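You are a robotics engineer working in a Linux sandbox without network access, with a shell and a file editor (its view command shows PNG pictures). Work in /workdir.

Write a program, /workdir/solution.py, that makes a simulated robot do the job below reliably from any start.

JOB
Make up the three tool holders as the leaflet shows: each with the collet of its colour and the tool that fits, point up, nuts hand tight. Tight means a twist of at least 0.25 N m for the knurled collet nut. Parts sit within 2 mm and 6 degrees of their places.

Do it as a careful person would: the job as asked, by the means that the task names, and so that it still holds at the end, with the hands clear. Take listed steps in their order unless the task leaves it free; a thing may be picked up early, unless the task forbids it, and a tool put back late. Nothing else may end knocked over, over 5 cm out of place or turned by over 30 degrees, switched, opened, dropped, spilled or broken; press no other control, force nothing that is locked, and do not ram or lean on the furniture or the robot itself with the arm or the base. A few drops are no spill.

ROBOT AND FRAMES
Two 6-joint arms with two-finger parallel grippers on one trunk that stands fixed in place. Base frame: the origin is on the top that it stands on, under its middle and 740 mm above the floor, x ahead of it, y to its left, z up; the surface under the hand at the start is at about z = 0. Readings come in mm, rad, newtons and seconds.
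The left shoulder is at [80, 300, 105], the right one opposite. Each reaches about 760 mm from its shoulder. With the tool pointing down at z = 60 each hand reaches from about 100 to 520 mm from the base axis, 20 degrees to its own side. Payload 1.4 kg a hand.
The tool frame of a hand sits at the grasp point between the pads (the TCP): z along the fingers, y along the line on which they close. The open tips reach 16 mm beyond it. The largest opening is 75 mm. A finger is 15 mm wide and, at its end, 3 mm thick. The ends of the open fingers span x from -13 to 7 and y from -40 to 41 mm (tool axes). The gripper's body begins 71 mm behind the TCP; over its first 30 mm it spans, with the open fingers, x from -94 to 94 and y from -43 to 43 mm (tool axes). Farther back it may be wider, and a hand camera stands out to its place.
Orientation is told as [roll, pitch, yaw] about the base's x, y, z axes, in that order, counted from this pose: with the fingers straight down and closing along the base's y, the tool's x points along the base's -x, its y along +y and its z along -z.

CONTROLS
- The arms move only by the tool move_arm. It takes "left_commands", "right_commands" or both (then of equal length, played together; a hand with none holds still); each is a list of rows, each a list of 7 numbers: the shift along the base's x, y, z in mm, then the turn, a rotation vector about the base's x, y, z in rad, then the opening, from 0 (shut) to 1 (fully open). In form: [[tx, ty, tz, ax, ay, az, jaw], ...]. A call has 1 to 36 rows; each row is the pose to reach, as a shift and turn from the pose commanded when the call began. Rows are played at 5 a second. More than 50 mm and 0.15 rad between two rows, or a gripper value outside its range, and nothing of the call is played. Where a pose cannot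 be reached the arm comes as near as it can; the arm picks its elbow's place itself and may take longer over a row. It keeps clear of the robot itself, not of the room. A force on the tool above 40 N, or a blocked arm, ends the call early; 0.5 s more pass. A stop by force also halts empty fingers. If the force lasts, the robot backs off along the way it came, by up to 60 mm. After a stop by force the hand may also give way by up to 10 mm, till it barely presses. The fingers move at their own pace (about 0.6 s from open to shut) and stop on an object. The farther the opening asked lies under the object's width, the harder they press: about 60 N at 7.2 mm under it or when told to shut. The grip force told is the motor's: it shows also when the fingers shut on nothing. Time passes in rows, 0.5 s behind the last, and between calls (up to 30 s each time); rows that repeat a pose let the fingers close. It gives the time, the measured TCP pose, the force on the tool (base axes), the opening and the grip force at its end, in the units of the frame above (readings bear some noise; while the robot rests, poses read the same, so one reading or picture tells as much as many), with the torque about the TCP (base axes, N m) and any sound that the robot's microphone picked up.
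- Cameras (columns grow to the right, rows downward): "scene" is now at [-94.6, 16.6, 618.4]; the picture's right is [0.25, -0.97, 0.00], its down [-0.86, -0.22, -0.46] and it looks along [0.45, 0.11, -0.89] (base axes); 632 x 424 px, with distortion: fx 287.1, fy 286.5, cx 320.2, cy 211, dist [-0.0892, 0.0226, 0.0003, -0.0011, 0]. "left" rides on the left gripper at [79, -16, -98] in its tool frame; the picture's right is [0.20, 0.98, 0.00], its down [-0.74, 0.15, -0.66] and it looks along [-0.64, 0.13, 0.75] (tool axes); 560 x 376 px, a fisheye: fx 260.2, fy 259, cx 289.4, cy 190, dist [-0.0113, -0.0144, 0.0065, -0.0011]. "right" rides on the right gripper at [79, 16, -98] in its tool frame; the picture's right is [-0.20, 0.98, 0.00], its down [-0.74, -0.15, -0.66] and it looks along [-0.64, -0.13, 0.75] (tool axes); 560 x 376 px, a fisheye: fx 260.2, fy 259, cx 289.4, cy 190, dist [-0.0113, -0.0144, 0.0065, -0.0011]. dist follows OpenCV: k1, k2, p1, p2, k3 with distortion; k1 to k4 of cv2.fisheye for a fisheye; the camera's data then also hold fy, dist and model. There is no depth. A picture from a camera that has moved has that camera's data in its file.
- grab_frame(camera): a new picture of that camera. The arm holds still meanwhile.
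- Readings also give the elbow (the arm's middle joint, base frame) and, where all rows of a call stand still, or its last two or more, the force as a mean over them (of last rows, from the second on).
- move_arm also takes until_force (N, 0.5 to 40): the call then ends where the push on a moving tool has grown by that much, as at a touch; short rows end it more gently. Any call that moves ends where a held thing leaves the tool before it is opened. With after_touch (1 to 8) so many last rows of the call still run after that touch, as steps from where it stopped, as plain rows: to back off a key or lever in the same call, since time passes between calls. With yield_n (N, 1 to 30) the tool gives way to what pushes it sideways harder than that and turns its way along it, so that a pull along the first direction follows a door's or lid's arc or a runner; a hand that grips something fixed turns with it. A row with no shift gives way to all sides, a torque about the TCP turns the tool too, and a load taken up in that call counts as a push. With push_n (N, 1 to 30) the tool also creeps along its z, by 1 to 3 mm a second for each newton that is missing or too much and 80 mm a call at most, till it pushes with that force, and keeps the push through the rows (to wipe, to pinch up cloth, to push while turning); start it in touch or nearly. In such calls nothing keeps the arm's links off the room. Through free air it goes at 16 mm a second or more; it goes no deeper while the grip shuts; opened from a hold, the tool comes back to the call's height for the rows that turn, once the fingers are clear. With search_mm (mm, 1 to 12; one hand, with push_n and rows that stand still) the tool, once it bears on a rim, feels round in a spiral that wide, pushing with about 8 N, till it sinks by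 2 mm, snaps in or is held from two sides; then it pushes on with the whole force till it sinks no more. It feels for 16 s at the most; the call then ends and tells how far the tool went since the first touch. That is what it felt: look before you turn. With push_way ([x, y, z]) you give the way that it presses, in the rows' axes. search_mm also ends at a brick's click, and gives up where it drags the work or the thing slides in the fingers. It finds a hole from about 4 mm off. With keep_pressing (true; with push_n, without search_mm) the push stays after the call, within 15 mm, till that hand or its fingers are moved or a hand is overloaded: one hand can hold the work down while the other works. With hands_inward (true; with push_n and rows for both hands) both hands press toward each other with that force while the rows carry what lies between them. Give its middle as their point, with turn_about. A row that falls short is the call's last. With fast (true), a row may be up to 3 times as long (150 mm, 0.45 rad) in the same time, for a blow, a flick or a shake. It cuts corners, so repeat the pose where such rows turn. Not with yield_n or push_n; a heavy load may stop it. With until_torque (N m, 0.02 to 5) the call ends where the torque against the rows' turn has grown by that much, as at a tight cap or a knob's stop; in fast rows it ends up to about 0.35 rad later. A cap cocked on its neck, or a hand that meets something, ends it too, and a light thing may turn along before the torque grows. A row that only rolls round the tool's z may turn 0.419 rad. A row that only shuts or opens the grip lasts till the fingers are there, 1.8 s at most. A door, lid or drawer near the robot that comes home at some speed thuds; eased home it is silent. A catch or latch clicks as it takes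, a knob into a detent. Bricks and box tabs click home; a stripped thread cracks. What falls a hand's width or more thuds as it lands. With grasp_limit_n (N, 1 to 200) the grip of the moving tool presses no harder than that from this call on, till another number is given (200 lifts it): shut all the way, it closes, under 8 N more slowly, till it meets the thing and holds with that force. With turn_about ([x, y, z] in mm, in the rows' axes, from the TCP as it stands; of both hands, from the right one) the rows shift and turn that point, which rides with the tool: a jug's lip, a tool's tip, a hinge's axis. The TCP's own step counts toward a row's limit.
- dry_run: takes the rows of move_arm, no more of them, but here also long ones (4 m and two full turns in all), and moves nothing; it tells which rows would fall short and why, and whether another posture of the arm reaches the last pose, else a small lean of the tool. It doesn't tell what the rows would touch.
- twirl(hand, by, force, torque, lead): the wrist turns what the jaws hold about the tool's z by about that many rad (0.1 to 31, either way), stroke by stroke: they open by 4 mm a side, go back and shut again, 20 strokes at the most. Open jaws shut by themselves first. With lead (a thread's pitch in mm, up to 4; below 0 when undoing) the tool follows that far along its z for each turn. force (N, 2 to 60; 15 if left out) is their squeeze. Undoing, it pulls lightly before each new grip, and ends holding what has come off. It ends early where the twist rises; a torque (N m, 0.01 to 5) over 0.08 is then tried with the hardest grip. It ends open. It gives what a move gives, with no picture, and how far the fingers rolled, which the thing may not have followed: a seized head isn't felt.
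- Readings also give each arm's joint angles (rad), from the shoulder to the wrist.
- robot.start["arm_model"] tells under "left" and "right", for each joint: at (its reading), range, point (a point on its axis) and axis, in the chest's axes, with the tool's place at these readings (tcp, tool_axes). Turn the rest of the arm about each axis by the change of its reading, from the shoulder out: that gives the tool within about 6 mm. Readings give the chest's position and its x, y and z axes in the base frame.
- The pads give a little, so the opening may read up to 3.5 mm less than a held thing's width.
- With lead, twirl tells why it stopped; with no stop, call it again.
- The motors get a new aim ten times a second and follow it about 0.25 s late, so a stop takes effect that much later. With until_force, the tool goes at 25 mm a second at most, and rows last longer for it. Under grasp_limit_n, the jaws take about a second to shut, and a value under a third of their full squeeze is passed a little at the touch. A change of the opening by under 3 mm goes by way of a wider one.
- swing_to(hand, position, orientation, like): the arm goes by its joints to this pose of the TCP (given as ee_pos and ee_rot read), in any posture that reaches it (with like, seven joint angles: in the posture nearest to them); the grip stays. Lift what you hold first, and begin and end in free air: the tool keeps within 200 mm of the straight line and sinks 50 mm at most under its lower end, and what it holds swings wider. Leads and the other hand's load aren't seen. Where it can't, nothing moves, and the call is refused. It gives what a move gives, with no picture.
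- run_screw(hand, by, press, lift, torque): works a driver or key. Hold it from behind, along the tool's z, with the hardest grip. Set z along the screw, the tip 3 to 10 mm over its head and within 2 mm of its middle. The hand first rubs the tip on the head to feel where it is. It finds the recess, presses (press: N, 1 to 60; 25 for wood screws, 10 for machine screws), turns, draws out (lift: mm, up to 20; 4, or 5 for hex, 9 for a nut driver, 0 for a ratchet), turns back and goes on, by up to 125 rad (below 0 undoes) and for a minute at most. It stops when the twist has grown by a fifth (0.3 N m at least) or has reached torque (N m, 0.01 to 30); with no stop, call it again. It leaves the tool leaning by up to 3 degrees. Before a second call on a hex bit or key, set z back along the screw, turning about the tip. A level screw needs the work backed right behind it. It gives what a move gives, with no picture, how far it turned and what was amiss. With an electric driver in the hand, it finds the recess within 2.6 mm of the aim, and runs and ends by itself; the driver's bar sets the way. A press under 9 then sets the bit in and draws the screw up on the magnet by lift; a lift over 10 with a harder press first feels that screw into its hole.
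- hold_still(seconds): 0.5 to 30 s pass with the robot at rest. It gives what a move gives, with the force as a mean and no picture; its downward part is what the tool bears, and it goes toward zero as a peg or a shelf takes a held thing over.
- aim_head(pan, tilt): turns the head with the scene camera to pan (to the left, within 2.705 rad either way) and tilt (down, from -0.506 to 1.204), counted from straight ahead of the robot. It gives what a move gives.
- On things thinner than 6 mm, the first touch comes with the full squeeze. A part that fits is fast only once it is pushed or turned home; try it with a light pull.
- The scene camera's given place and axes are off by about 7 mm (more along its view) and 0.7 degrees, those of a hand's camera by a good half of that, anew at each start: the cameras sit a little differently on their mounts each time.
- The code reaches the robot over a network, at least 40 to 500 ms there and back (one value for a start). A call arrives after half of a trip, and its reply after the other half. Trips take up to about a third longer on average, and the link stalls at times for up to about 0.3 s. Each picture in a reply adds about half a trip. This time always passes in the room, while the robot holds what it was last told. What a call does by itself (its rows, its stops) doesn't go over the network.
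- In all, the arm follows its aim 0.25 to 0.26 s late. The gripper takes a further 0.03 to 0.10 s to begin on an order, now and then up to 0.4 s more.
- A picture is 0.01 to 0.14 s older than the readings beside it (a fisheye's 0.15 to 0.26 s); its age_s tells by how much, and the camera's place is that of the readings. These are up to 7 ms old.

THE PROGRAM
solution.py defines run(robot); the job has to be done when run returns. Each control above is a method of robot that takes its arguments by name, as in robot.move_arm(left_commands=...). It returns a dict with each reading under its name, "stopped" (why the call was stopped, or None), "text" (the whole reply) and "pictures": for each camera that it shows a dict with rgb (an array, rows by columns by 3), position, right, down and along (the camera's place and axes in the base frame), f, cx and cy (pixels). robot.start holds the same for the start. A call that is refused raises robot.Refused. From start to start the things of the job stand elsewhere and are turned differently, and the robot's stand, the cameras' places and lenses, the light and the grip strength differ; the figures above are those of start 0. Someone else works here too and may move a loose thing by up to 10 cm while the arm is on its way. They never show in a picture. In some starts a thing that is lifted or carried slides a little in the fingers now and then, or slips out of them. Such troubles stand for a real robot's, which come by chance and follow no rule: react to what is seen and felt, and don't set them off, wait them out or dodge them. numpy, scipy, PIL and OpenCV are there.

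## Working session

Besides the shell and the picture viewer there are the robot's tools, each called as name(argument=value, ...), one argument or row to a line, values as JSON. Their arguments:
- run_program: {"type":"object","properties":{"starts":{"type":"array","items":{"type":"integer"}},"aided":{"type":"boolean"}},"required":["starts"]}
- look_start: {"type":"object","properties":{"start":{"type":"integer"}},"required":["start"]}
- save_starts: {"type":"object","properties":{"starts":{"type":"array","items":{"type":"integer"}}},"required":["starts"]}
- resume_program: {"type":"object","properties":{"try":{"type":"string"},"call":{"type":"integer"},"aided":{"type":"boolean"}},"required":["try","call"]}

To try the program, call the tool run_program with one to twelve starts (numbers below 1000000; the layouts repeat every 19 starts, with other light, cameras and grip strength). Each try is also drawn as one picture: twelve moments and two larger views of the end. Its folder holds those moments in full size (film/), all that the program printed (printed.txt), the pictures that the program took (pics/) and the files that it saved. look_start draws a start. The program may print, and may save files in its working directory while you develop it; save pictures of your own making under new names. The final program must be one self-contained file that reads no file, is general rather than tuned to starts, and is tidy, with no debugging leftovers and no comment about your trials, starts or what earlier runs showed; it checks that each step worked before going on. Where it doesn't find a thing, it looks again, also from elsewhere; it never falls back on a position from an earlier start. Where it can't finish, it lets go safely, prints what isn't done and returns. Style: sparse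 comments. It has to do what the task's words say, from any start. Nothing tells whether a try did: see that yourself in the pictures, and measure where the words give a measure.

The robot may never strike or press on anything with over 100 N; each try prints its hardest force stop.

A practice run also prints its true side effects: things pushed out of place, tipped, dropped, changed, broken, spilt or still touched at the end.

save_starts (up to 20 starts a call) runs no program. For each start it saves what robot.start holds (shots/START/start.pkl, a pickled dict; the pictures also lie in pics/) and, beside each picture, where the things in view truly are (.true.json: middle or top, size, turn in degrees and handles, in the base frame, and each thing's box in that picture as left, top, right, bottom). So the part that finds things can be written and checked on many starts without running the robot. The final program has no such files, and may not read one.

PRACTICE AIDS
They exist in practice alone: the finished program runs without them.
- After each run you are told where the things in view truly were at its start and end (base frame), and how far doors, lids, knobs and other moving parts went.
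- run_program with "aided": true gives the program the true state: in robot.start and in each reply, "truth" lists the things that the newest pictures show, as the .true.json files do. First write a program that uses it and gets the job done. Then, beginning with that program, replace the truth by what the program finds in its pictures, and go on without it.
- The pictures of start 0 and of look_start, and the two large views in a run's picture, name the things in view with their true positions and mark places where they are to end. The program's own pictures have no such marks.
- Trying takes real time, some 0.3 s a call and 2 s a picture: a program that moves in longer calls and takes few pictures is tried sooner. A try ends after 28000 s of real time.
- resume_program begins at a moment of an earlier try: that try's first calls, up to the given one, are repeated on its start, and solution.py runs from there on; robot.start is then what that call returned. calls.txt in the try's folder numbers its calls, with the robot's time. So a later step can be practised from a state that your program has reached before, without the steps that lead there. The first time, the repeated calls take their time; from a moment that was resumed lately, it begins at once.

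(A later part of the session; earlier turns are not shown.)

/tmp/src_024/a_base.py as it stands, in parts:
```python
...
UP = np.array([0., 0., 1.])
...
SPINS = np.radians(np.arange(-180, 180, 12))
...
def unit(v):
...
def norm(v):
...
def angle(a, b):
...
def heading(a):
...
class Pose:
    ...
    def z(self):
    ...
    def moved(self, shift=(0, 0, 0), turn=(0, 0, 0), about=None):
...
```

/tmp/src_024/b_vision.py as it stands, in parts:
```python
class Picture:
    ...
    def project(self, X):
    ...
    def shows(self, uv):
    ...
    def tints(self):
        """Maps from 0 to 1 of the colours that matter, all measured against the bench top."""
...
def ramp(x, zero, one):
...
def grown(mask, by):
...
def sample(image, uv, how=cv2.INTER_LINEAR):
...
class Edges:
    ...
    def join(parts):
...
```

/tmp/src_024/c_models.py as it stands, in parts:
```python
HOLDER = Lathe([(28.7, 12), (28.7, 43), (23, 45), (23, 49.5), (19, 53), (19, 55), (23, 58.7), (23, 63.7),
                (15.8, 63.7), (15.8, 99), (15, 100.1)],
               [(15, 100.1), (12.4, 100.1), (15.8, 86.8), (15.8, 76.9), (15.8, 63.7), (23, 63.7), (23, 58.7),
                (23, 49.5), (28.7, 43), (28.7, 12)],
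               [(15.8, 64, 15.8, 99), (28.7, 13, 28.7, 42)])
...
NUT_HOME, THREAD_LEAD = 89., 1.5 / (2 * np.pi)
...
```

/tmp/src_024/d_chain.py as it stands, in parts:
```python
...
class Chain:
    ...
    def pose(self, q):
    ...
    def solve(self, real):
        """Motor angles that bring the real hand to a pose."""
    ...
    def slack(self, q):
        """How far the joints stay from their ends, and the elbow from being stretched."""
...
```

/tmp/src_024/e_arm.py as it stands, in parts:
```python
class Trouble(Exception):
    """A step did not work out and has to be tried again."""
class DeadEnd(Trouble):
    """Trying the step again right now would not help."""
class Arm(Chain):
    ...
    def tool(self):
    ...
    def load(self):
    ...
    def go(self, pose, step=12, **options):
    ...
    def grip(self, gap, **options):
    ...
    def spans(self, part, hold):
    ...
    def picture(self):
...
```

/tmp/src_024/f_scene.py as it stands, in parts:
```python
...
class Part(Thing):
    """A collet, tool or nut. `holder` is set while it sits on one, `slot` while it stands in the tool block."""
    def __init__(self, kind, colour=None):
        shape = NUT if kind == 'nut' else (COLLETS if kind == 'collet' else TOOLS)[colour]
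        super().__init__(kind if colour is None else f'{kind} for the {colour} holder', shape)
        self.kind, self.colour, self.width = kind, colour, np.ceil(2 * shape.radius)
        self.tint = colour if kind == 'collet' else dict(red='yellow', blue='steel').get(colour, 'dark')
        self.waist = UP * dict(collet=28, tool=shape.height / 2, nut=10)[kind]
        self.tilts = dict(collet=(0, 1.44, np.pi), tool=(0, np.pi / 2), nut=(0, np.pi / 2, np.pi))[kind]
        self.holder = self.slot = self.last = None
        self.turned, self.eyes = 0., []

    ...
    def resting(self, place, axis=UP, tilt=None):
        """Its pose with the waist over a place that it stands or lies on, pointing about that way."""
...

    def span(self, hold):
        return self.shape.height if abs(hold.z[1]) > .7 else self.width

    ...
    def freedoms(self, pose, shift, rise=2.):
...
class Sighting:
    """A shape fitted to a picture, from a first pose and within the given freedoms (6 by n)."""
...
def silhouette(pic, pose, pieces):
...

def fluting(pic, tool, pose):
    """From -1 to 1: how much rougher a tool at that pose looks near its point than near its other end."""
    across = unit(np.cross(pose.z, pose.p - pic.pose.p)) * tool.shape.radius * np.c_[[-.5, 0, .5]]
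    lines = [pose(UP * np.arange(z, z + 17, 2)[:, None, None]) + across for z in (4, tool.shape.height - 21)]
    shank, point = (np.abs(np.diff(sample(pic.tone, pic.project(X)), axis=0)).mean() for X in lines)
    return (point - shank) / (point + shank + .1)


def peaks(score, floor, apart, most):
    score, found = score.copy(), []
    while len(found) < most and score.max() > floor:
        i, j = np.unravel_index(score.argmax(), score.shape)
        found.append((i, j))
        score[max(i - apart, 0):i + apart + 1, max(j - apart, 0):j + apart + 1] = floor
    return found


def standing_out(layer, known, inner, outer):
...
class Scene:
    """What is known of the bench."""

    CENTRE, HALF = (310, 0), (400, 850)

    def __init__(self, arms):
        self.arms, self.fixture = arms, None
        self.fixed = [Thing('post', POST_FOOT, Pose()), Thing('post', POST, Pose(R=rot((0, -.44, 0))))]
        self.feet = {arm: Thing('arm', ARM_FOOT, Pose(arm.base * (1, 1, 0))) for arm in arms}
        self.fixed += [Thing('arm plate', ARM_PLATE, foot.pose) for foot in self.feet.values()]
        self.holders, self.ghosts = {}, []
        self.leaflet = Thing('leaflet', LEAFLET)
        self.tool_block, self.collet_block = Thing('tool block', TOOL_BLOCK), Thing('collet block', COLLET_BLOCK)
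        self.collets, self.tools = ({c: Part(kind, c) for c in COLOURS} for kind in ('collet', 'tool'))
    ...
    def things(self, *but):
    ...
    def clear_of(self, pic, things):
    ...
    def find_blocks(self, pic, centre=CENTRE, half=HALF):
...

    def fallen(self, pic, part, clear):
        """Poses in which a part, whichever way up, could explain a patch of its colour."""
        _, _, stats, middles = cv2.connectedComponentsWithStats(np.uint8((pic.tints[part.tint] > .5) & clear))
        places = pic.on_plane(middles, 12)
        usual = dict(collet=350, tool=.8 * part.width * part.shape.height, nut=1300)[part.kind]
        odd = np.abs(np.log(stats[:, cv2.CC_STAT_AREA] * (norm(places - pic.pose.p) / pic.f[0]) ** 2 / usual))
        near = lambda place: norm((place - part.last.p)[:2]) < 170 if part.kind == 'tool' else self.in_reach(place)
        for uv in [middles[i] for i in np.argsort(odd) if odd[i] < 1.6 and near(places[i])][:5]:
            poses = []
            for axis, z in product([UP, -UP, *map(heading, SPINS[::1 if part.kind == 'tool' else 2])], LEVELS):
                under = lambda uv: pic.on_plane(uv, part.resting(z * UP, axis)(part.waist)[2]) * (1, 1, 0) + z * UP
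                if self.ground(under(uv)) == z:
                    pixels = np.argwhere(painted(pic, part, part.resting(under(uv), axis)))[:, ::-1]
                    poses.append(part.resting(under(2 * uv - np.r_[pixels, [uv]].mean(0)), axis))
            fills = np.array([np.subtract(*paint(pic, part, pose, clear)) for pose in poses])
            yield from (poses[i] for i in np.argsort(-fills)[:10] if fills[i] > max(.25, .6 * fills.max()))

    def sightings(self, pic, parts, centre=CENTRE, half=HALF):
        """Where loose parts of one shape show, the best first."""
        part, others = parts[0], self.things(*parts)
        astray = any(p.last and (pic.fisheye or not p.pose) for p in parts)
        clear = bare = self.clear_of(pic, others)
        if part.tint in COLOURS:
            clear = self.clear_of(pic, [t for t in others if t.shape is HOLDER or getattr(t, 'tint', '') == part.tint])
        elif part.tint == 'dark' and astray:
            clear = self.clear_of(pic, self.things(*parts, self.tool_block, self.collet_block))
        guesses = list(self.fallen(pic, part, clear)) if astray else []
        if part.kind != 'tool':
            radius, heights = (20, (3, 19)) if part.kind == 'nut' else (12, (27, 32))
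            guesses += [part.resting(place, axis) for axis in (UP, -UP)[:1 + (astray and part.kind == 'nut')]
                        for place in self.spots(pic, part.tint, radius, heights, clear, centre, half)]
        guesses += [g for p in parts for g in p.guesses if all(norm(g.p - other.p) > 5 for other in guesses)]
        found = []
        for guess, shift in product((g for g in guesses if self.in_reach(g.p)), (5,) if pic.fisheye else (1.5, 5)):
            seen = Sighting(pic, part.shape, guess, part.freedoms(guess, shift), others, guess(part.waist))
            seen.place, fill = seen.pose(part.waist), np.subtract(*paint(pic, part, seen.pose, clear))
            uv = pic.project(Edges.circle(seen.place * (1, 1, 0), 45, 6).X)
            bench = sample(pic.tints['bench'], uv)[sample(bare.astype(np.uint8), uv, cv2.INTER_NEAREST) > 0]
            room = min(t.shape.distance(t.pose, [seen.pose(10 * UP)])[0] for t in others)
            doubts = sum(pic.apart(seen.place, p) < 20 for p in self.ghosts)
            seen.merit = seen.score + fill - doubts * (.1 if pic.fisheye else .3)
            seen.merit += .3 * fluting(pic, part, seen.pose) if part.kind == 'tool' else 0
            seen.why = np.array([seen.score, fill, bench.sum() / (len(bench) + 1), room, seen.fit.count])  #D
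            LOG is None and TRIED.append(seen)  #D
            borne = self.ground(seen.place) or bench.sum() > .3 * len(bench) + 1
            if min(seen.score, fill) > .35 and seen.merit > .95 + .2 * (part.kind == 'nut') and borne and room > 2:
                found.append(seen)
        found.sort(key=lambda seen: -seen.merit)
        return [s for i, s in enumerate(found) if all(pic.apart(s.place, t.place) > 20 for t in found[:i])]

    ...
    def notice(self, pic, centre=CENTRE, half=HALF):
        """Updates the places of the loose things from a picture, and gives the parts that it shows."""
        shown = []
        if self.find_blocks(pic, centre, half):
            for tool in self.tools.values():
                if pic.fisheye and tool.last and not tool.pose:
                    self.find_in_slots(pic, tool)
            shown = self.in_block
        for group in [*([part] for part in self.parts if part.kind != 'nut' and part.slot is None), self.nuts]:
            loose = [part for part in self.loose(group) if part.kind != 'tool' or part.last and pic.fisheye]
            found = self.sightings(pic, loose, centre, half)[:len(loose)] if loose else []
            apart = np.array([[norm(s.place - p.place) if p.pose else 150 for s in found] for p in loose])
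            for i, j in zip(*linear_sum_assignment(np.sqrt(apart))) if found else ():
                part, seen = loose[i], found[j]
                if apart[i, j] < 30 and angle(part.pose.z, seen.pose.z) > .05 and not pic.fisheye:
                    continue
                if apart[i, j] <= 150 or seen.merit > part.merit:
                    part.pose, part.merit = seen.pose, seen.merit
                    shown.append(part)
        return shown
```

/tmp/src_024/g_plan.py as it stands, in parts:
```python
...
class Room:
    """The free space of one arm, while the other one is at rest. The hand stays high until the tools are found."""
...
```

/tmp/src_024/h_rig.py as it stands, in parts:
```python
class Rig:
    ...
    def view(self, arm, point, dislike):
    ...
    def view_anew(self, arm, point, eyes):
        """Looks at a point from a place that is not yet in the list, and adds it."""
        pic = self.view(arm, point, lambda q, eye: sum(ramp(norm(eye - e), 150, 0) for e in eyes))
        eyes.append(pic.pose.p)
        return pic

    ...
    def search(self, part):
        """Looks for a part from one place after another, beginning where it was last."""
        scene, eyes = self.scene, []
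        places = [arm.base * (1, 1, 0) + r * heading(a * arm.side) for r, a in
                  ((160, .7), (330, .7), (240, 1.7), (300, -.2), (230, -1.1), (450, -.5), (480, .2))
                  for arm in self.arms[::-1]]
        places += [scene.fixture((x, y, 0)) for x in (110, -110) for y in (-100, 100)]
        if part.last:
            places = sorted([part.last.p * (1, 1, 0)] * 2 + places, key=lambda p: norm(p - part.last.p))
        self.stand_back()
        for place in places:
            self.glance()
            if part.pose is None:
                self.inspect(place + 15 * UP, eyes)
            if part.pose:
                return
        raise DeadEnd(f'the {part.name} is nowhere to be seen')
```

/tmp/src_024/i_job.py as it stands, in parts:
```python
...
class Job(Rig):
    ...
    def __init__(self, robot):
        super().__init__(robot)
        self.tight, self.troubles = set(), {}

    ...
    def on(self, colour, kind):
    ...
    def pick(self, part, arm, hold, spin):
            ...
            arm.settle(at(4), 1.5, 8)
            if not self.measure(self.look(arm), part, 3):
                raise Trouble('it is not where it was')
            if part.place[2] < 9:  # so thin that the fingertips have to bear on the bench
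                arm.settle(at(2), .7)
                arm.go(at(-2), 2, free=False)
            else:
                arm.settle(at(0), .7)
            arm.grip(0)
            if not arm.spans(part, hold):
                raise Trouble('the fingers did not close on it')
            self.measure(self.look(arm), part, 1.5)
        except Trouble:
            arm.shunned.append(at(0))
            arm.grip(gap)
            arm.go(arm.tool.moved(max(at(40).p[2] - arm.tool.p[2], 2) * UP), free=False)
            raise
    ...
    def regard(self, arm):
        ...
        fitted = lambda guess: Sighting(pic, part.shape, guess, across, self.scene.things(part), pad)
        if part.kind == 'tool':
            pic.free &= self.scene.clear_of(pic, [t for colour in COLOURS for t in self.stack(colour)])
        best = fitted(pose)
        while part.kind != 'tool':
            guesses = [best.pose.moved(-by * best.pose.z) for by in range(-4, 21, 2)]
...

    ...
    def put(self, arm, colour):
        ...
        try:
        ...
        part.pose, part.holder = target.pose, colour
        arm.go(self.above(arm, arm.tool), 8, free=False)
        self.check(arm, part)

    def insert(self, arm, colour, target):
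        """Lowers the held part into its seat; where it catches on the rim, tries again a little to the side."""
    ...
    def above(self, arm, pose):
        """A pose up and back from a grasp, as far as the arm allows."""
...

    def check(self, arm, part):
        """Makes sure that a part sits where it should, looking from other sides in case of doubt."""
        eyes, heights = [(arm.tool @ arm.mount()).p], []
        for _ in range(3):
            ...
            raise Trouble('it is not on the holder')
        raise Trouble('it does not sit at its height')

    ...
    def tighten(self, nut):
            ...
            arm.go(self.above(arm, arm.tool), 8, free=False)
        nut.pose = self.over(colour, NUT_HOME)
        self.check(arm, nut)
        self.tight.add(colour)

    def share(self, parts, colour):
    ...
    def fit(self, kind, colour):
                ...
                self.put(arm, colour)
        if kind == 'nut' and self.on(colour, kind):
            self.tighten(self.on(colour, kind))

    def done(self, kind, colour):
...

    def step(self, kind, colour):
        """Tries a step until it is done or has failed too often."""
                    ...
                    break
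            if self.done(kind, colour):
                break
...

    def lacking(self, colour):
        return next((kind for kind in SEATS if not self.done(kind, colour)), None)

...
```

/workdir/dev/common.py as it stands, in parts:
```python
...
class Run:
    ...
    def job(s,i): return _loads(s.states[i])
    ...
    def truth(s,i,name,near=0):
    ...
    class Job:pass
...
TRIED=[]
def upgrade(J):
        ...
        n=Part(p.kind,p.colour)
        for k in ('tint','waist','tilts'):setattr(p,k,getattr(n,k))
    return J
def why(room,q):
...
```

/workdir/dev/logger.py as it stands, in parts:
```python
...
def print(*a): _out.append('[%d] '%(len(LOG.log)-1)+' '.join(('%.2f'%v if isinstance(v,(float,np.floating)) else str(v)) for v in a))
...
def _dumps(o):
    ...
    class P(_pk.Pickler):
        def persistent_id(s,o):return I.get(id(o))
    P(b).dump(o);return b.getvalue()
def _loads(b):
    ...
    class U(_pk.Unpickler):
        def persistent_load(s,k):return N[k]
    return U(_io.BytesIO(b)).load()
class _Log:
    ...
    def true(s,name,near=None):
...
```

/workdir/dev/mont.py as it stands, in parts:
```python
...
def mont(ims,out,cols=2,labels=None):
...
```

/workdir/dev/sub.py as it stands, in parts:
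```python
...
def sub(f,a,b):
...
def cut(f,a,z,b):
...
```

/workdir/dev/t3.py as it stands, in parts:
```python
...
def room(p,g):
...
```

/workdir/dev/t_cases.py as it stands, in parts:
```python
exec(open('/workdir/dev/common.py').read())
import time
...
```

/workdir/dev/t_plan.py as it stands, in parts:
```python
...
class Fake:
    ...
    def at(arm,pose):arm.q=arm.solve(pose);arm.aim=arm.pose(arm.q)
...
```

```bash
cd /workdir; cat > /tmp/e.py <<'E'
import sys;sys.path.insert(0,'/workdir/dev')
from sub import *
f='f_scene.py'
sub(f,"    def fallen(self, pic, part, clear):",'''    def sift(self, pic, block):
        """A block is as grey as steel: over it, only what is bluer or darker than its top counts as steel."""
        log, pieces, steel = np.log(pic.rgb + 8), block.shape.pieces(), pic.tints['steel']
        over = grown(silhouette(pic, block.pose, pieces), 6)
        top = ~grown(silhouette(pic, block.pose, [p[p[:, 2] > 0] for p in pieces]) * pic.free == 0, 3)
        odd = log - np.median(log[top], 0) if top.any() else 0 * log
        darker = top * ramp(odd.mean(2), -.08, -.18) * ramp(odd.mean(2), -.75, -.55)
        bluer = steel * ramp(odd[..., 2] - odd[..., 0], .04, .1)
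        steel[over] = cv2.medianBlur(np.maximum(darker, bluer).astype(np.float32), 5)[over]

    def fallen(self, pic, part, clear):''')
sub(f,"""        elif part.tint == 'dark' and astray:
            clear = self.clear_of(pic, self.things(*parts, self.tool_block, self.collet_block))
""","""        elif astray:
            blocks = [block for block in (self.tool_block, self.collet_block) if block.pose]
            clear = self.clear_of(pic, self.things(*parts, *blocks))
            for block in blocks if part.tint == 'steel' else ():
                self.sift(pic, block)
""")
sub(f,"            seen.merit += .3 * fluting(pic, part, seen.pose) if part.kind == 'tool' else 0\n",
"""            if part.kind == 'tool':
                seen.merit += .3 * fluting(pic, part, seen.pose) + backing(part, seen.pose)
""")
sub(f,"        found.sort(key=lambda seen: -seen.merit)\n","""        if part.kind == 'tool':
            part.traces.append((pic, np.float32(grown(pic.tints[part.tint] > .5, 4) - .7) * clear))
        found.sort(key=lambda seen: -seen.merit)
""")
sub(f,"def peaks(",'''def backing(tool, pose):
    """Above zero if the earlier pictures of a lost tool have its colour at that pose, below zero if not."""
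    X = pose(UP * np.linspace(48 if pose.z[2] > .5 else 4, tool.shape.height - 3, 10)[:, None])
    votes = [sample(trace, pic.project(X), cv2.INTER_NEAREST) for pic, trace in tool.traces
             if norm(pic.pose.p - pose.p) < 330]
    return np.sum(votes) / (np.count_nonzero(votes) + 5)


def peaks(''')
sub(f,"self.turned, self.eyes = 0., []","self.turned, self.eyes, self.traces = 0., [], []")
sub('h_rig.py',"[part.last.p * (1, 1, 0)] * 2","[part.last.p * (1, 1, 0)] * 4")
f='i_job.py'
sub(f,"            arm.grip(0)\n            if not arm.spans(part, hold):\n                raise Trouble('the fingers did not close on it')\n            self.measure","            part.traces.clear()\n            arm.grip(0)\n            if not arm.spans(part, hold):\n                raise Trouble('the fingers did not close on it')\n            self.measure")
sub(f,"self.tight, self.troubles","self.finished, self.troubles")
sub(f,"        arm.go(self.above(arm, arm.tool), 8, free=False)\n        self.check(arm, part)\n","        arm.go(self.above(arm, arm.tool), 8, free=False)\n")
sub(f,"        nut.pose = self.over(colour, NUT_HOME)\n        self.check(arm, nut)\n        self.tight.add(colour)\n","        nut.pose = self.over(colour, NUT_HOME)\n")
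sub(f,"    def check(self, arm, part):","    def check(self, part):")
sub(f,"        eyes, heights = [(arm.tool","        arm = min(self.arms, key=lambda arm: norm(arm.tool.p - part.place))\n        eyes, heights = [(arm.tool")
sub(f,"raise Trouble('it does not sit at its height')","raise DeadEnd('it does not sit at its height')")
cut(f,"        if kind == 'nut' and self.on(colour, kind):","    def step(",'''        if part := self.on(colour, kind):
            self.check(part)
            if kind == 'nut':
                self.tighten(part)
                self.check(part)
            self.finished.add((kind, colour))

''')
sub(f,"            if self.done(kind, colour):","            if (kind, colour) in self.finished:")
sub(f,"if not self.done(kind, colour)), None)","if (kind, colour) not in self.finished), None)")
sub('/workdir/dev/common.py',"('tint','waist','tilts')","('tint','waist','tilts','eyes','traces')")
sub('/workdir/dev/logger.py',"        def persistent_id(s,o):return I.get(id(o))","        def persistent_id(s,o):return 'EMPTY' if isinstance(o,list) and o and isinstance(o[0],tuple) and isinstance(o[0][0],Picture) else I.get(id(o))")
sub('/workdir/dev/logger.py',"return N[k]","return [] if k=='EMPTY' else N[k]")
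E
python3 /tmp/e.py
cat > dev/t_seq.py <<'E'
# t_seq.py run colour from to x y z : tool sightings through a run's hand pictures
exec(open('/workdir/dev/common.py').read())
for arg in sys.argv[1:]:
    r,c,a,n,*p=arg.split(',');R=Run(r);tr=[];o=[];pose=None
    s=int(r.split('start')[1])%19;T=json.load(open(f'shots/{s}/pics/000_scene.true.json'))['things'];F=np.array([t for t in T if 'magn' in t['name']][0]['centre'])*(1,1,0)-(360,460,0)
    for i in [i for i in range(int(a),len(R.L)) if R.L[i][0]=='grab_frame' and R.L[i][1]['camera']!='scene'][:int(n)]:
        pic,J,arm=R.pic(i);S=upgrade(R.job(i-1)).scene;part=S.tools[c];part.traces=tr;part.pose=pose;S.ghosts=[];S.find_blocks(pic)
        if not o:last=part.last
        part.last=last;t=S.fixture(np.array(p,float)-F);TRIED.clear();f=S.sightings(pic,[part]);pose=f[0].pose if f else pose
        g=sorted((q for q in TRIED if norm(q.place-t)<12),key=lambda q:-q.merit)
        o.append(f'{i}:'+('e%.0f m%.2f h%.0f'%(norm(f[0].place-t),f[0].merit,np.degrees(np.arctan2(*f[0].pose.z[1::-1]))*(f[0].pose.z[2]<.5)) if f else '-')+(' (%.2f %.2f %.2f)'%(g[0].merit,*g[0].why[:2]) if g and (not f or f[0] is not g[0]) else ''))
    print(r[4:],c,' | '.join(o))
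E
cat > /tmp/seq.sh <<'E'
cd /workdir; python3 dev/t_seq.py 024_start118,blue,204,8,326,-390,32 022_start0,blue,679,6,354,-86,42 022_start4,blue,376,6,327,-302,42 022_start16,blue,332,6,279,-465,6 > /tmp/p1.txt 2>&1 &
python3 dev/t_seq.py 022_start10,blue,334,6,250,-389,6 022_start2,red,224,6,308,-473,30 022_start15,yellow,318,5,150,-266,31 022_start6,blue,344,6,121,-113,6; wait; cat /tmp/p1.txt
E
bash /tmp/seq.sh
```

```text
start10 blue 338:e3 m1.46 h-158 | 341:e2 m1.79 h-158 | 344:e3 m1.57 h-161 | 346:e6 m1.51 h-159 | 351:e4 m1.80 h-159 | 354:e2 m1.42 h-157
start2 red 228:e53 m1.34 h-131 | 231:- | 234:- | 237:- | 240:e39 m0.97 h60 | 243:-
start15 yellow 322:e3 m1.90 h179 | 325:e3 m2.11 h179 | 328:e2 m2.18 h179 | 331:e2 m2.18 h179 | 334:- (0.28 0.00 0.00)
start6 blue 346:- (1.05 0.24 0.58) | 351:e4 m1.52 h-179 | 354:e5 m1.34 h177 | 357:e3 m1.68 h-179 | 360:e3 m1.05 h-176 | 365:- (1.31 0.48 0.34)
start118 blue 208:e1 m0.96 h21 | 210:e1 m1.40 h20 | 213:e1 m1.33 h21 | 218:e1 m1.23 h20 | 221:e1 m1.14 h-160 (1.50 0.50 0.54) | 224:- (0.29 0.00 0.00) | 227:e2 m1.48 h21 | 230:e2 m1.47 h-162
start0 blue 683:- | 686:- | 689:- | 692:- | 695:- | 698:e1 m1.17 h-0
start4 blue 380:e1 m1.18 h0 | 383:- (1.44 0.30 0.76) | 386:- (1.03 0.42 0.30) | 389:- (0.84 0.47 0.15) | 392:- (0.61 0.51 0.14) | 395:- (-0.05 0.00 0.00)
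start16 blue 336:e6 m1.15 h-129 | 339:e5 m1.66 h-131 | 342:e6 m1.58 h-126 | 345:e6 m1.72 h-132 | 347:e9 m1.70 h-132 | 352:e6 m1.90 h-132
```

```bash
cd /workdir; cat > /tmp/e.py <<'E'
import sys;sys.path.insert(0,'/workdir/dev')
from sub import *
f='f_scene.py'
cut(f,"def backing(","def peaks(",'''def backing(tool, pose):
    """Above zero if the pictures taken of a lost tool have its colour and its flutes as that pose needs them."""
    X = pose(UP * np.linspace(48 if pose.z[2] > .5 else 4, tool.shape.height - 3, 10)[:, None])
    votes = {pic: sample(trace, pic.project(X), cv2.INTER_NEAREST) for pic, trace in tool.traces
             if norm(pic.pose.p - pose(tool.waist)) < 330}
    flutes = [fluting(pic, tool, pose) for pic in votes if votes[pic].all()]
    colour = np.ravel(list(votes.values()))
    return colour.sum() / (np.count_nonzero(colour) + 10) + .5 * sum(flutes) / (len(flutes) + .7) - .1


''')
sub(f,"""        if part.kind == 'tool':
            part.traces.append((pic, np.float32(grown(pic.tints[part.tint] > .5, 4) - .7) * clear))
""","")
sub(f,"        if part.kind != 'tool':\n            radius, heights","""        if part.kind == 'tool':
            part.traces.append((pic, np.float32(grown(pic.tints[part.tint] > .5, 4) - .7) * clear))
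        else:
            radius, heights""")
sub(f,"""            seen.merit = seen.score + fill - doubts * (.1 if pic.fisheye else .3)
            if part.kind == 'tool':
                seen.merit += .3 * fluting(pic, part, seen.pose) + backing(part, seen.pose)
""","""            backed = backing(part, seen.pose) if part.kind == 'tool' else 0
            seen.merit = seen.score + fill + backed - doubts * (.1 if pic.fisheye else .3)
""")
sub(f,"""            if min(seen.score, fill) > .35 and seen.merit > .95 + .2 * (part.kind == 'nut') and borne and room > 2:
""","""            likely = min(seen.score, fill) + backed / 2 > .35 and seen.merit > .95 + .2 * (part.kind == 'nut')
            if likely and borne and room > 2:
""")
E
python3 /tmp/e.py; python3 - <<'E'
exec(open('/workdir/dev/common.py').read())
print(Run('022_start2').truth(231,'thin'))
E
bash /tmp/seq.sh; python3 dev/m.py 022_start2 3 .9 - 228 231 237
```

```text
{'name': 'thin end mill', 'centre': [310.0, -424.0, 30.0], 'size': [8.0, 8.0, 66.0], 'yaw': 140.0, 'tilt': 90, 'foot_top_z': [25.0, 35.0]}
start10 blue 338:e3 m1.43 h22 | 341:e3 m1.55 h22 | 344:e3 m1.45 h-161 | 346:e3 m1.47 h-158 | 351:e4 m1.78 h-159 | 354:e2 m1.32 h-157
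start2 red 228:e53 m1.30 h-131 | 231:- | 234:- | 237:- | 240:- | 243:-
start15 yellow 322:e3 m1.95 h179 | 325:e3 m2.04 h179 | 328:e2 m2.09 h178 | 331:e2 m2.13 h178 | 334:- (0.37 0.00 0.00)
start6 blue 346:e5 m1.09 h178 | 351:e4 m1.51 h-179 | 354:e5 m1.20 h177 | 357:e3 m1.68 h-179 | 360:e1 m1.04 h168 | 365:e2 m1.28 h168
start118 blue 208:- (0.90 0.43 0.43) | 210:e0 m1.13 h-160 (1.14 0.52 0.54) | 213:- (0.58 0.19 0.17) | 218:e1 m1.20 h19 | 221:e1 m1.03 h-160 (1.39 0.50 0.54) | 224:- (-0.06 0.00 0.00) | 227:e1 m1.52 h20 | 230:e1 m1.36 h25
start0 blue 683:- | 686:e26 m0.98 h0 | 689:- | 692:- | 695:- | 698:e1 m1.17 h-0
start4 blue 380:e1 m1.23 h0 | 383:e1 m1.33 h0 | 386:- (0.81 0.42 0.30) | 389:- (0.70 0.47 0.15) | 392:- (0.75 0.51 0.14) | 395:- (0.10 0.00 0.00)
start16 blue 336:e6 m1.16 h-129 | 339:e5 m1.43 h-131 | 342:e6 m1.23 h-126 | 345:e6 m1.60 h-132 | 347:e9 m1.59 h-132 | 352:e6 m1.88 h-132
```

View /workdir/v/m.png

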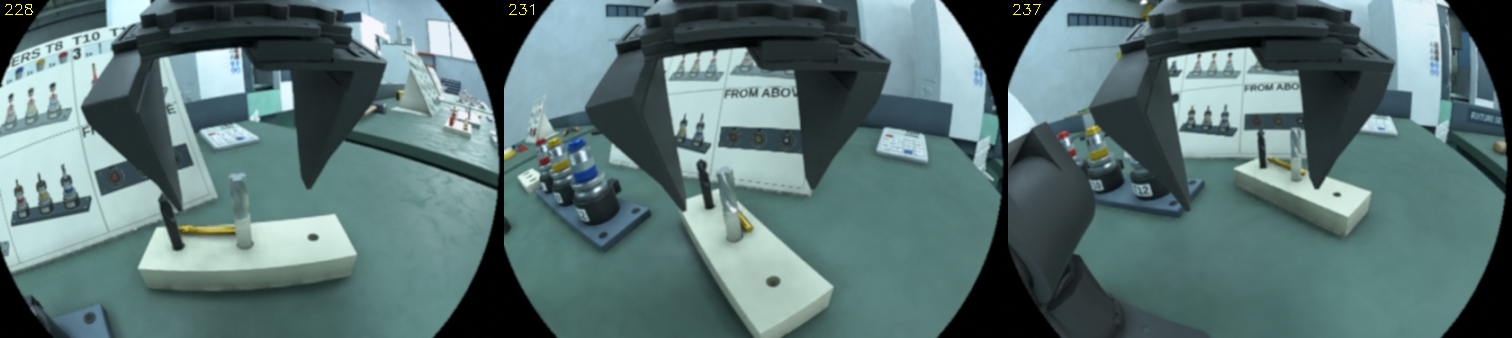

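```bash
cd /workdir; cat > dev/flutes.py <<'E'
# collects lying tools with a good fit -> /tmp/flutes.pkl, and shows their strips
exec(open('/workdir/dev/common.py').read())
out=[]
def take(tag,pic,S,part,t,h):
    pose=part.resting(t*(1,1,0)+UP*(26 if t[2]>20 else 0),heading(h));others=S.things(part)
    if norm(pic.pose.p-t)>330:return
    seen=Sighting(pic,part.shape,pose,part.freedoms(pose,3),others,pose(part.waist))
    if seen.score>.2:out.append((tag,part.colour,pic,seen.pose,S.clear_of(pic,[o for o in others if isinstance(o,Part) or o.shape is HOLDER])))
for arg in '024_start118,blue,204,12,326,-390,32,21 022_start16,blue,332,10,279,-465,6,-131 022_start10,blue,334,10,250,-389,6,-158 022_start2,red,224,10,310,-424,30,50 022_start15,yellow,318,8,150,-266,31,179 022_start6,blue,344,8,121,-113,6,180'.split():
    r,c,a,n,*p,h=arg.split(',');R=Run(r)
    s=int(r.split('start')[1])%19;T=json.load(open(f'shots/{s}/pics/000_scene.true.json'))['things'];F=np.array([t for t in T if 'magn' in t['name']][0]['centre'])*(1,1,0)-(360,460,0)
    for i in [i for i in range(int(a),len(R.L)) if R.L[i][0]=='grab_frame' and R.L[i][1]['camera']!='scene'][:int(n)]:
        pic,J,arm=R.pic(i);S=upgrade(R.job(i-1)).scene;take(f'{r[9:]}:{i}',pic,S,S.tools[c],S.fixture(np.array(p,float)-F),np.radians(float(h)))
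ims=[];names=[]
for tag,c,pic,pose,clear in out:
    tool=Part('tool',c);across=unit(np.cross(pose.z,pose.p-pic.pose.p))
    X=pose(UP*np.arange(-6,90,.35)[None,:,None])+across*np.arange(-11,11,.35)[:,None,None];uv=pic.project(X)
    ims.append((sample(pic.rgb,uv)*(.45+.55*sample(clear.astype(np.uint8),uv,0))[...,None]).astype(np.uint8)[...,::-1].copy());names.append('%s %.2f'%(tag,fluting(pic,tool,pose)))
mont(ims,'v/m.png',5,names)
E
python3 dev/flutes.py
```

```text
(no output)
```

View /workdir/v/m.png

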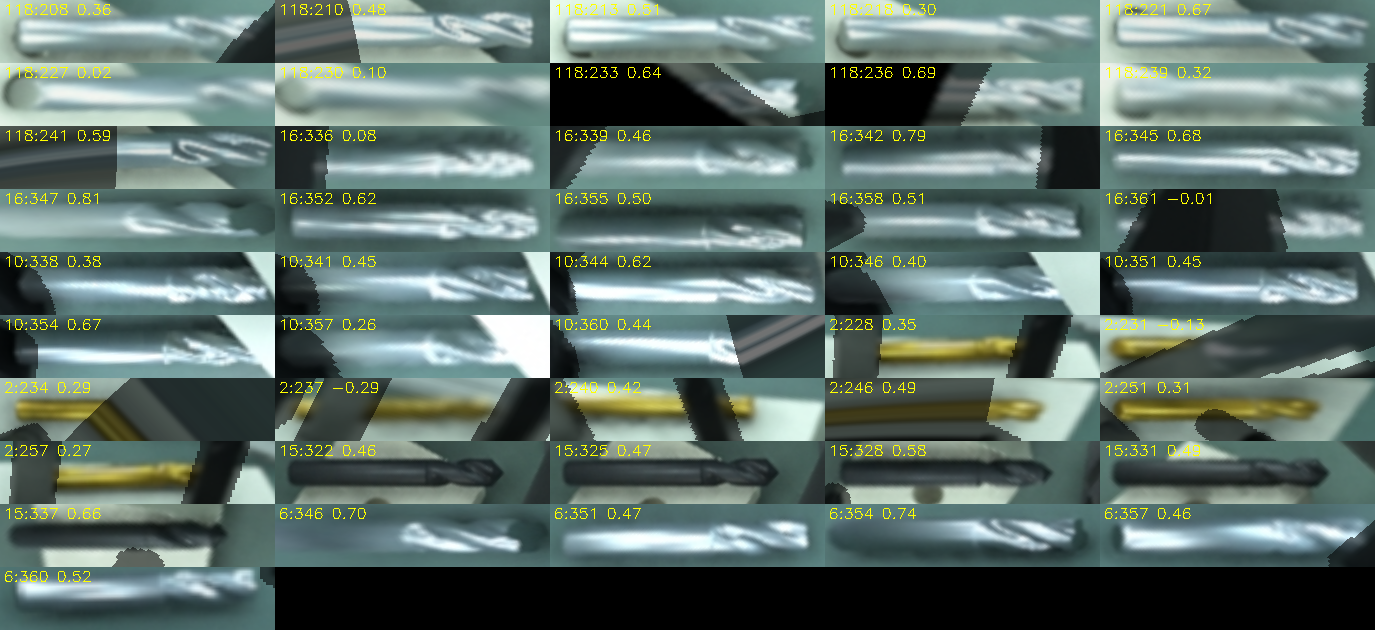

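```bash
cd /workdir; cat > /tmp/e.py <<'E'
import sys;sys.path.insert(0,'/workdir/dev')
from sub import *
f='f_scene.py'
cut(f,"def fluting(","def peaks(",'''def fluting(pic, tool, pose):
    """From -1 to 1: how much rougher a tool at that pose looks near its point than near its other end."""
    across = unit(np.cross(pose.z, pose.p - pic.pose.p)) * tool.shape.radius * np.c_[[-.5, 0, .5]]
    lines = [pose(UP * np.arange(z, z + 17, 2)[:, None, None]) + across for z in (4, tool.shape.height - 20)]
    shank, point = (np.median(np.abs(np.diff(sample(pic.tone, pic.project(X)), axis=0)).mean((1, 2))) for X in lines)
    return (point - shank) / (point + shank + .1) * pic.shows(pic.project(lines)).mean() ** 2


def backing(tool, pose):
    """Above zero if the earlier pictures of a lost tool have its colour at that pose, below zero if not."""
    X = pose(UP * np.linspace(48 if pose.z[2] > .5 else 4, tool.shape.height - 3, 10)[:, None])
    votes = [sample(trace, pic.project(X), cv2.INTER_NEAREST) for pic, trace in tool.traces[:-1]
             if norm(pic.pose.p - pose.p) < 330]
    return np.sum(votes) / (np.count_nonzero(votes) + 5)


''')
sub(f,"    def span(self, hold):",'''    def update(self, pic, pose):
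        """Takes a pose seen in a picture. Which end of a tool is its point is judged from all its pictures."""
        if self.kind == 'tool':
            sure = fluting(pic, self, pose) + (self.sure * self.pose.z @ pose.z if self.pose else 0)
            pose, self.sure = pose.moved(turn=UP * np.pi * (sure < 0), about=pose(self.waist)), abs(sure)
        self.pose = pose

    def span(self, hold):''')
sub(f,"self.turned, self.eyes, self.traces = 0., [], []","self.turned, self.sure, self.eyes, self.traces = 0., 0., [], []")
sub(f,"                    part.pose, part.merit = seen.pose, seen.merit\n","                    part.update(pic, seen.pose)\n                    part.merit = seen.merit\n")
sub(f,"SPINS[::1 if part.kind == 'tool' else 2]","SPINS[:15] if part.kind == 'tool' else SPINS[::2]")
sub(f,"[seen.pose(10 * UP)])[0]","[seen.pose(10 * UP) + 3 * UP])[0]")
sub(f,"seen.merit > .95 + .2 * (part.kind == 'nut')","seen.merit > self.LEAST_MERIT[part.kind]")
sub(f,"    CENTRE, HALF = (310, 0), (400, 850)\n","    CENTRE, HALF = (310, 0), (400, 850)\n    LEAST_MERIT = dict(collet=.95, tool=.85, nut=1.15)\n")
sub('h_rig.py',"""        pic = self.view(arm, point, lambda q, eye: sum(ramp(norm(eye - e), 150, 0) for e in eyes))
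""","""        pic = self.view(arm, point, lambda q, eye: sum(ramp(norm(eye - e), 150, 0) for e in eyes)
                        + 2 * angle(eye - point, UP) ** 2)
""")
sub('/workdir/dev/common.py',"'eyes','traces'","'eyes','traces','sure'")
sub('/workdir/dev/t_seq.py',";pose=f[0].pose if f else pose","\n        if f:part.sure=sure;part.update(pic,f[0].pose);pose=f[0].pose=part.pose;sure=part.sure")
sub('/workdir/dev/t_seq.py',"pose=None","pose=None;sure=0")
E
python3 /tmp/e.py; sed -i 's/308,-473,30/310,-424,30/' /tmp/seq.sh; bash /tmp/seq.sh
cat > dev/x_tool.py <<'E'

# practice only: lets tools fall during or soon after the lift, and leaves out the nuts
_pick=Job.pick;_fell=set();_rng=[]
def _pick2(s,part,arm,hold,spin):
    if not _rng:_rng.append(np.random.default_rng(int(abs(s.robot.start['left_ee_pos'][2]*1000+s.robot.start['right_ee_pos'][0]*10))))
    r=_rng[0];_pick(s,part,arm,hold,spin)
    if part.kind=='tool' and id(part) not in _fell:
        _fell.add(id(part));room=Room(s.scene,arm,arm.gap+12)
        for _ in range(30):
            to=arm.tool.moved(r.normal(size=3)*(9,9,0)+UP*r.uniform(0,25),r.normal(size=3)*(.13,.13,0));q=arm.solve(to)
            if arm.slack(q)>.03 and room.at(q)>5:arm.go(to,free=False);break
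        arm.held=None;arm.grip(part.width+12);arm.held=part;print('DROP',part.name,arm.load.p)
        arm.grip(0)
Job.pick=_pick2
_step=Job.step
Job.step=lambda s,kind,colour:s.finished.add((kind,colour)) if kind=='nut' else _step(s,kind,colour)
E
dev/build.sh dev/x_tool.py; python3 dev/t_plan.py 6 16
```

```text
start10 blue 338:e3 m1.34 h-158 | 341:e2 m1.65 h-158 | 344:e3 m1.38 h-161 | 346:e3 m1.38 h-158 (1.43 0.46 0.73) | 351:e4 m1.67 h-159 | 354:e2 m1.22 h-157
start2 red 228:e6 m1.41 h49 | 231:- (0.75 0.66 -0.05) | 234:e1 m1.57 h50 | 237:- (1.04 0.74 0.28) | 240:e3 m1.15 h54 | 243:- (0.13 0.00 0.00)
start15 yellow 322:e3 m1.76 h179 | 325:e3 m1.97 h179 | 328:e2 m2.00 h178 | 331:e2 m2.03 h179 | 334:- (0.27 0.00 0.00)
start6 blue 346:- (0.83 0.24 0.58) | 351:e4 m1.38 h-179 | 354:e5 m1.12 h177 | 357:e3 m1.53 h-179 | 360:e1 m0.92 h169 | 365:e1 m1.11 h169
start118 blue 208:- (0.79 0.43 0.36) | 210:e0 m1.24 h20 | 213:e1 m1.16 h21 | 218:e1 m1.13 h20 | 221:e1 m1.35 h20 | 224:- (0.27 0.00 0.00) | 227:e0 m1.49 h20 | 230:e2 m1.50 h18
start0 blue 683:- | 686:- | 689:- | 692:- | 695:- | 698:e1 m1.09 h-0
start4 blue 380:e1 m1.12 h0 | 383:e1 m1.26 h0 | 386:e4 m0.97 h-0 | 389:- (0.71 0.47 0.15) | 392:- (0.59 0.51 0.14) | 395:- (-0.05 0.00 0.00)
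start16 blue 336:e6 m1.12 h-129 | 339:e5 m1.53 h-131 | 342:e6 m1.35 h-126 | 345:e6 m1.53 h-132 | 347:e9 m1.46 h-132 | 352:e6 m1.72 h-132
6 r.20:.0 r.35:.0 r.20:.1 r.35:.2 r.35:.0 r.35:.0 r.20:.3 [r.00 2.8] l.80:1.0 (1.4) [r.00 2.8] r.35:.3 [r.00 2.8] 22
16 r.20:.1 r.20:.0 r.72:.0 r.35:.3 r.20:.3 (0.6) r.35:.1 r.35:.3 [r.20 2.8] r.35:.3 [r.00 2.8] r.35:.3 [r.00 2.8] 15
```

```bash
cd /workdir; ls; ls src dev; wc -l src/* solution.py; cat dev/build.sh; cat dev/x_tool.py; cat dev/final.py
```

```text
__pycache__
dev
pics
runs
shots
solution.py
src
start0
v
dev:
build.sh
cam.py
cases.py
common.py
drops.py
errs.py
ex1.py
ex2.py
ex3.py
ex4.py
ex_base.py
exlib.py
final.py
flutes.py
kin.py
logger.py
m.py
mont.py
p
posed.py
smoke.py
state.py
sub.py
t1.py
t10.py
t11.py
t12.py
t13.py
t2.py
t3.py
t4.py
t5.py
t6.py
t7.py
t8.py
t9.py
t_cases.py
t_drop.py
t_drop2.py
t_plan.py
t_reach.py
t_scene.py
t_seq.py
tools.py
why.py
x_drop.py
x_slip.py
x_tool.py

src:
a_base.py
b_vision.py
c_models.py
d_chain.py
e_arm.py
f_scene.py
g_plan.py
h_rig.py
i_job.py
    87 src/a_base.py
   334 src/b_vision.py
    94 src/c_models.py
   127 src/d_chain.py
   150 src/e_arm.py
   435 src/f_scene.py
   149 src/g_plan.py
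   122 src/h_rig.py
   415 src/i_job.py
  2004 solution.py
  3917 total
#!/bin/bash
cd /workdir; cat src/*.py dev/logger.py "$@" > solution.py; python3 -m py_compile solution.py

# practice only: lets tools fall during or soon after the lift, and leaves out the nuts
_pick=Job.pick;_fell=set();_rng=[]
def _pick2(s,part,arm,hold,spin):
    if not _rng:_rng.append(np.random.default_rng(int(abs(s.robot.start['left_ee_pos'][2]*1000+s.robot.start['right_ee_pos'][0]*10))))
    r=_rng[0];_pick(s,part,arm,hold,spin)
    if part.kind=='tool' and id(part) not in _fell:
        _fell.add(id(part));room=Room(s.scene,arm,arm.gap+12)
        for _ in range(30):
            to=arm.tool.moved(r.normal(size=3)*(9,9,0)+UP*r.uniform(0,25),r.normal(size=3)*(.13,.13,0));q=arm.solve(to)
            if arm.slack(q)>.03 and room.at(q)>5:arm.go(to,free=False);break
        arm.held=None;arm.grip(part.width+12);arm.held=part;print('DROP',part.name,arm.load.p)
        arm.grip(0)
Job.pick=_pick2
_step=Job.step
Job.step=lambda s,kind,colour:s.finished.add((kind,colour)) if kind=='nut' else _step(s,kind,colour)
# builds the final, debug-free solution.py
import glob,re
s=''.join(open(f).read() for f in sorted(glob.glob('/workdir/src/*.py')))
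s='\n'.join(l for l in s.split('\n') if not l.endswith('#D'))
open('/workdir/solution.py','w').write(s)
for i,l in enumerate(s.split('\n')):
    if len(l)>120 or 'LOG' in l:print(i+1,len(l),l[:80])
```

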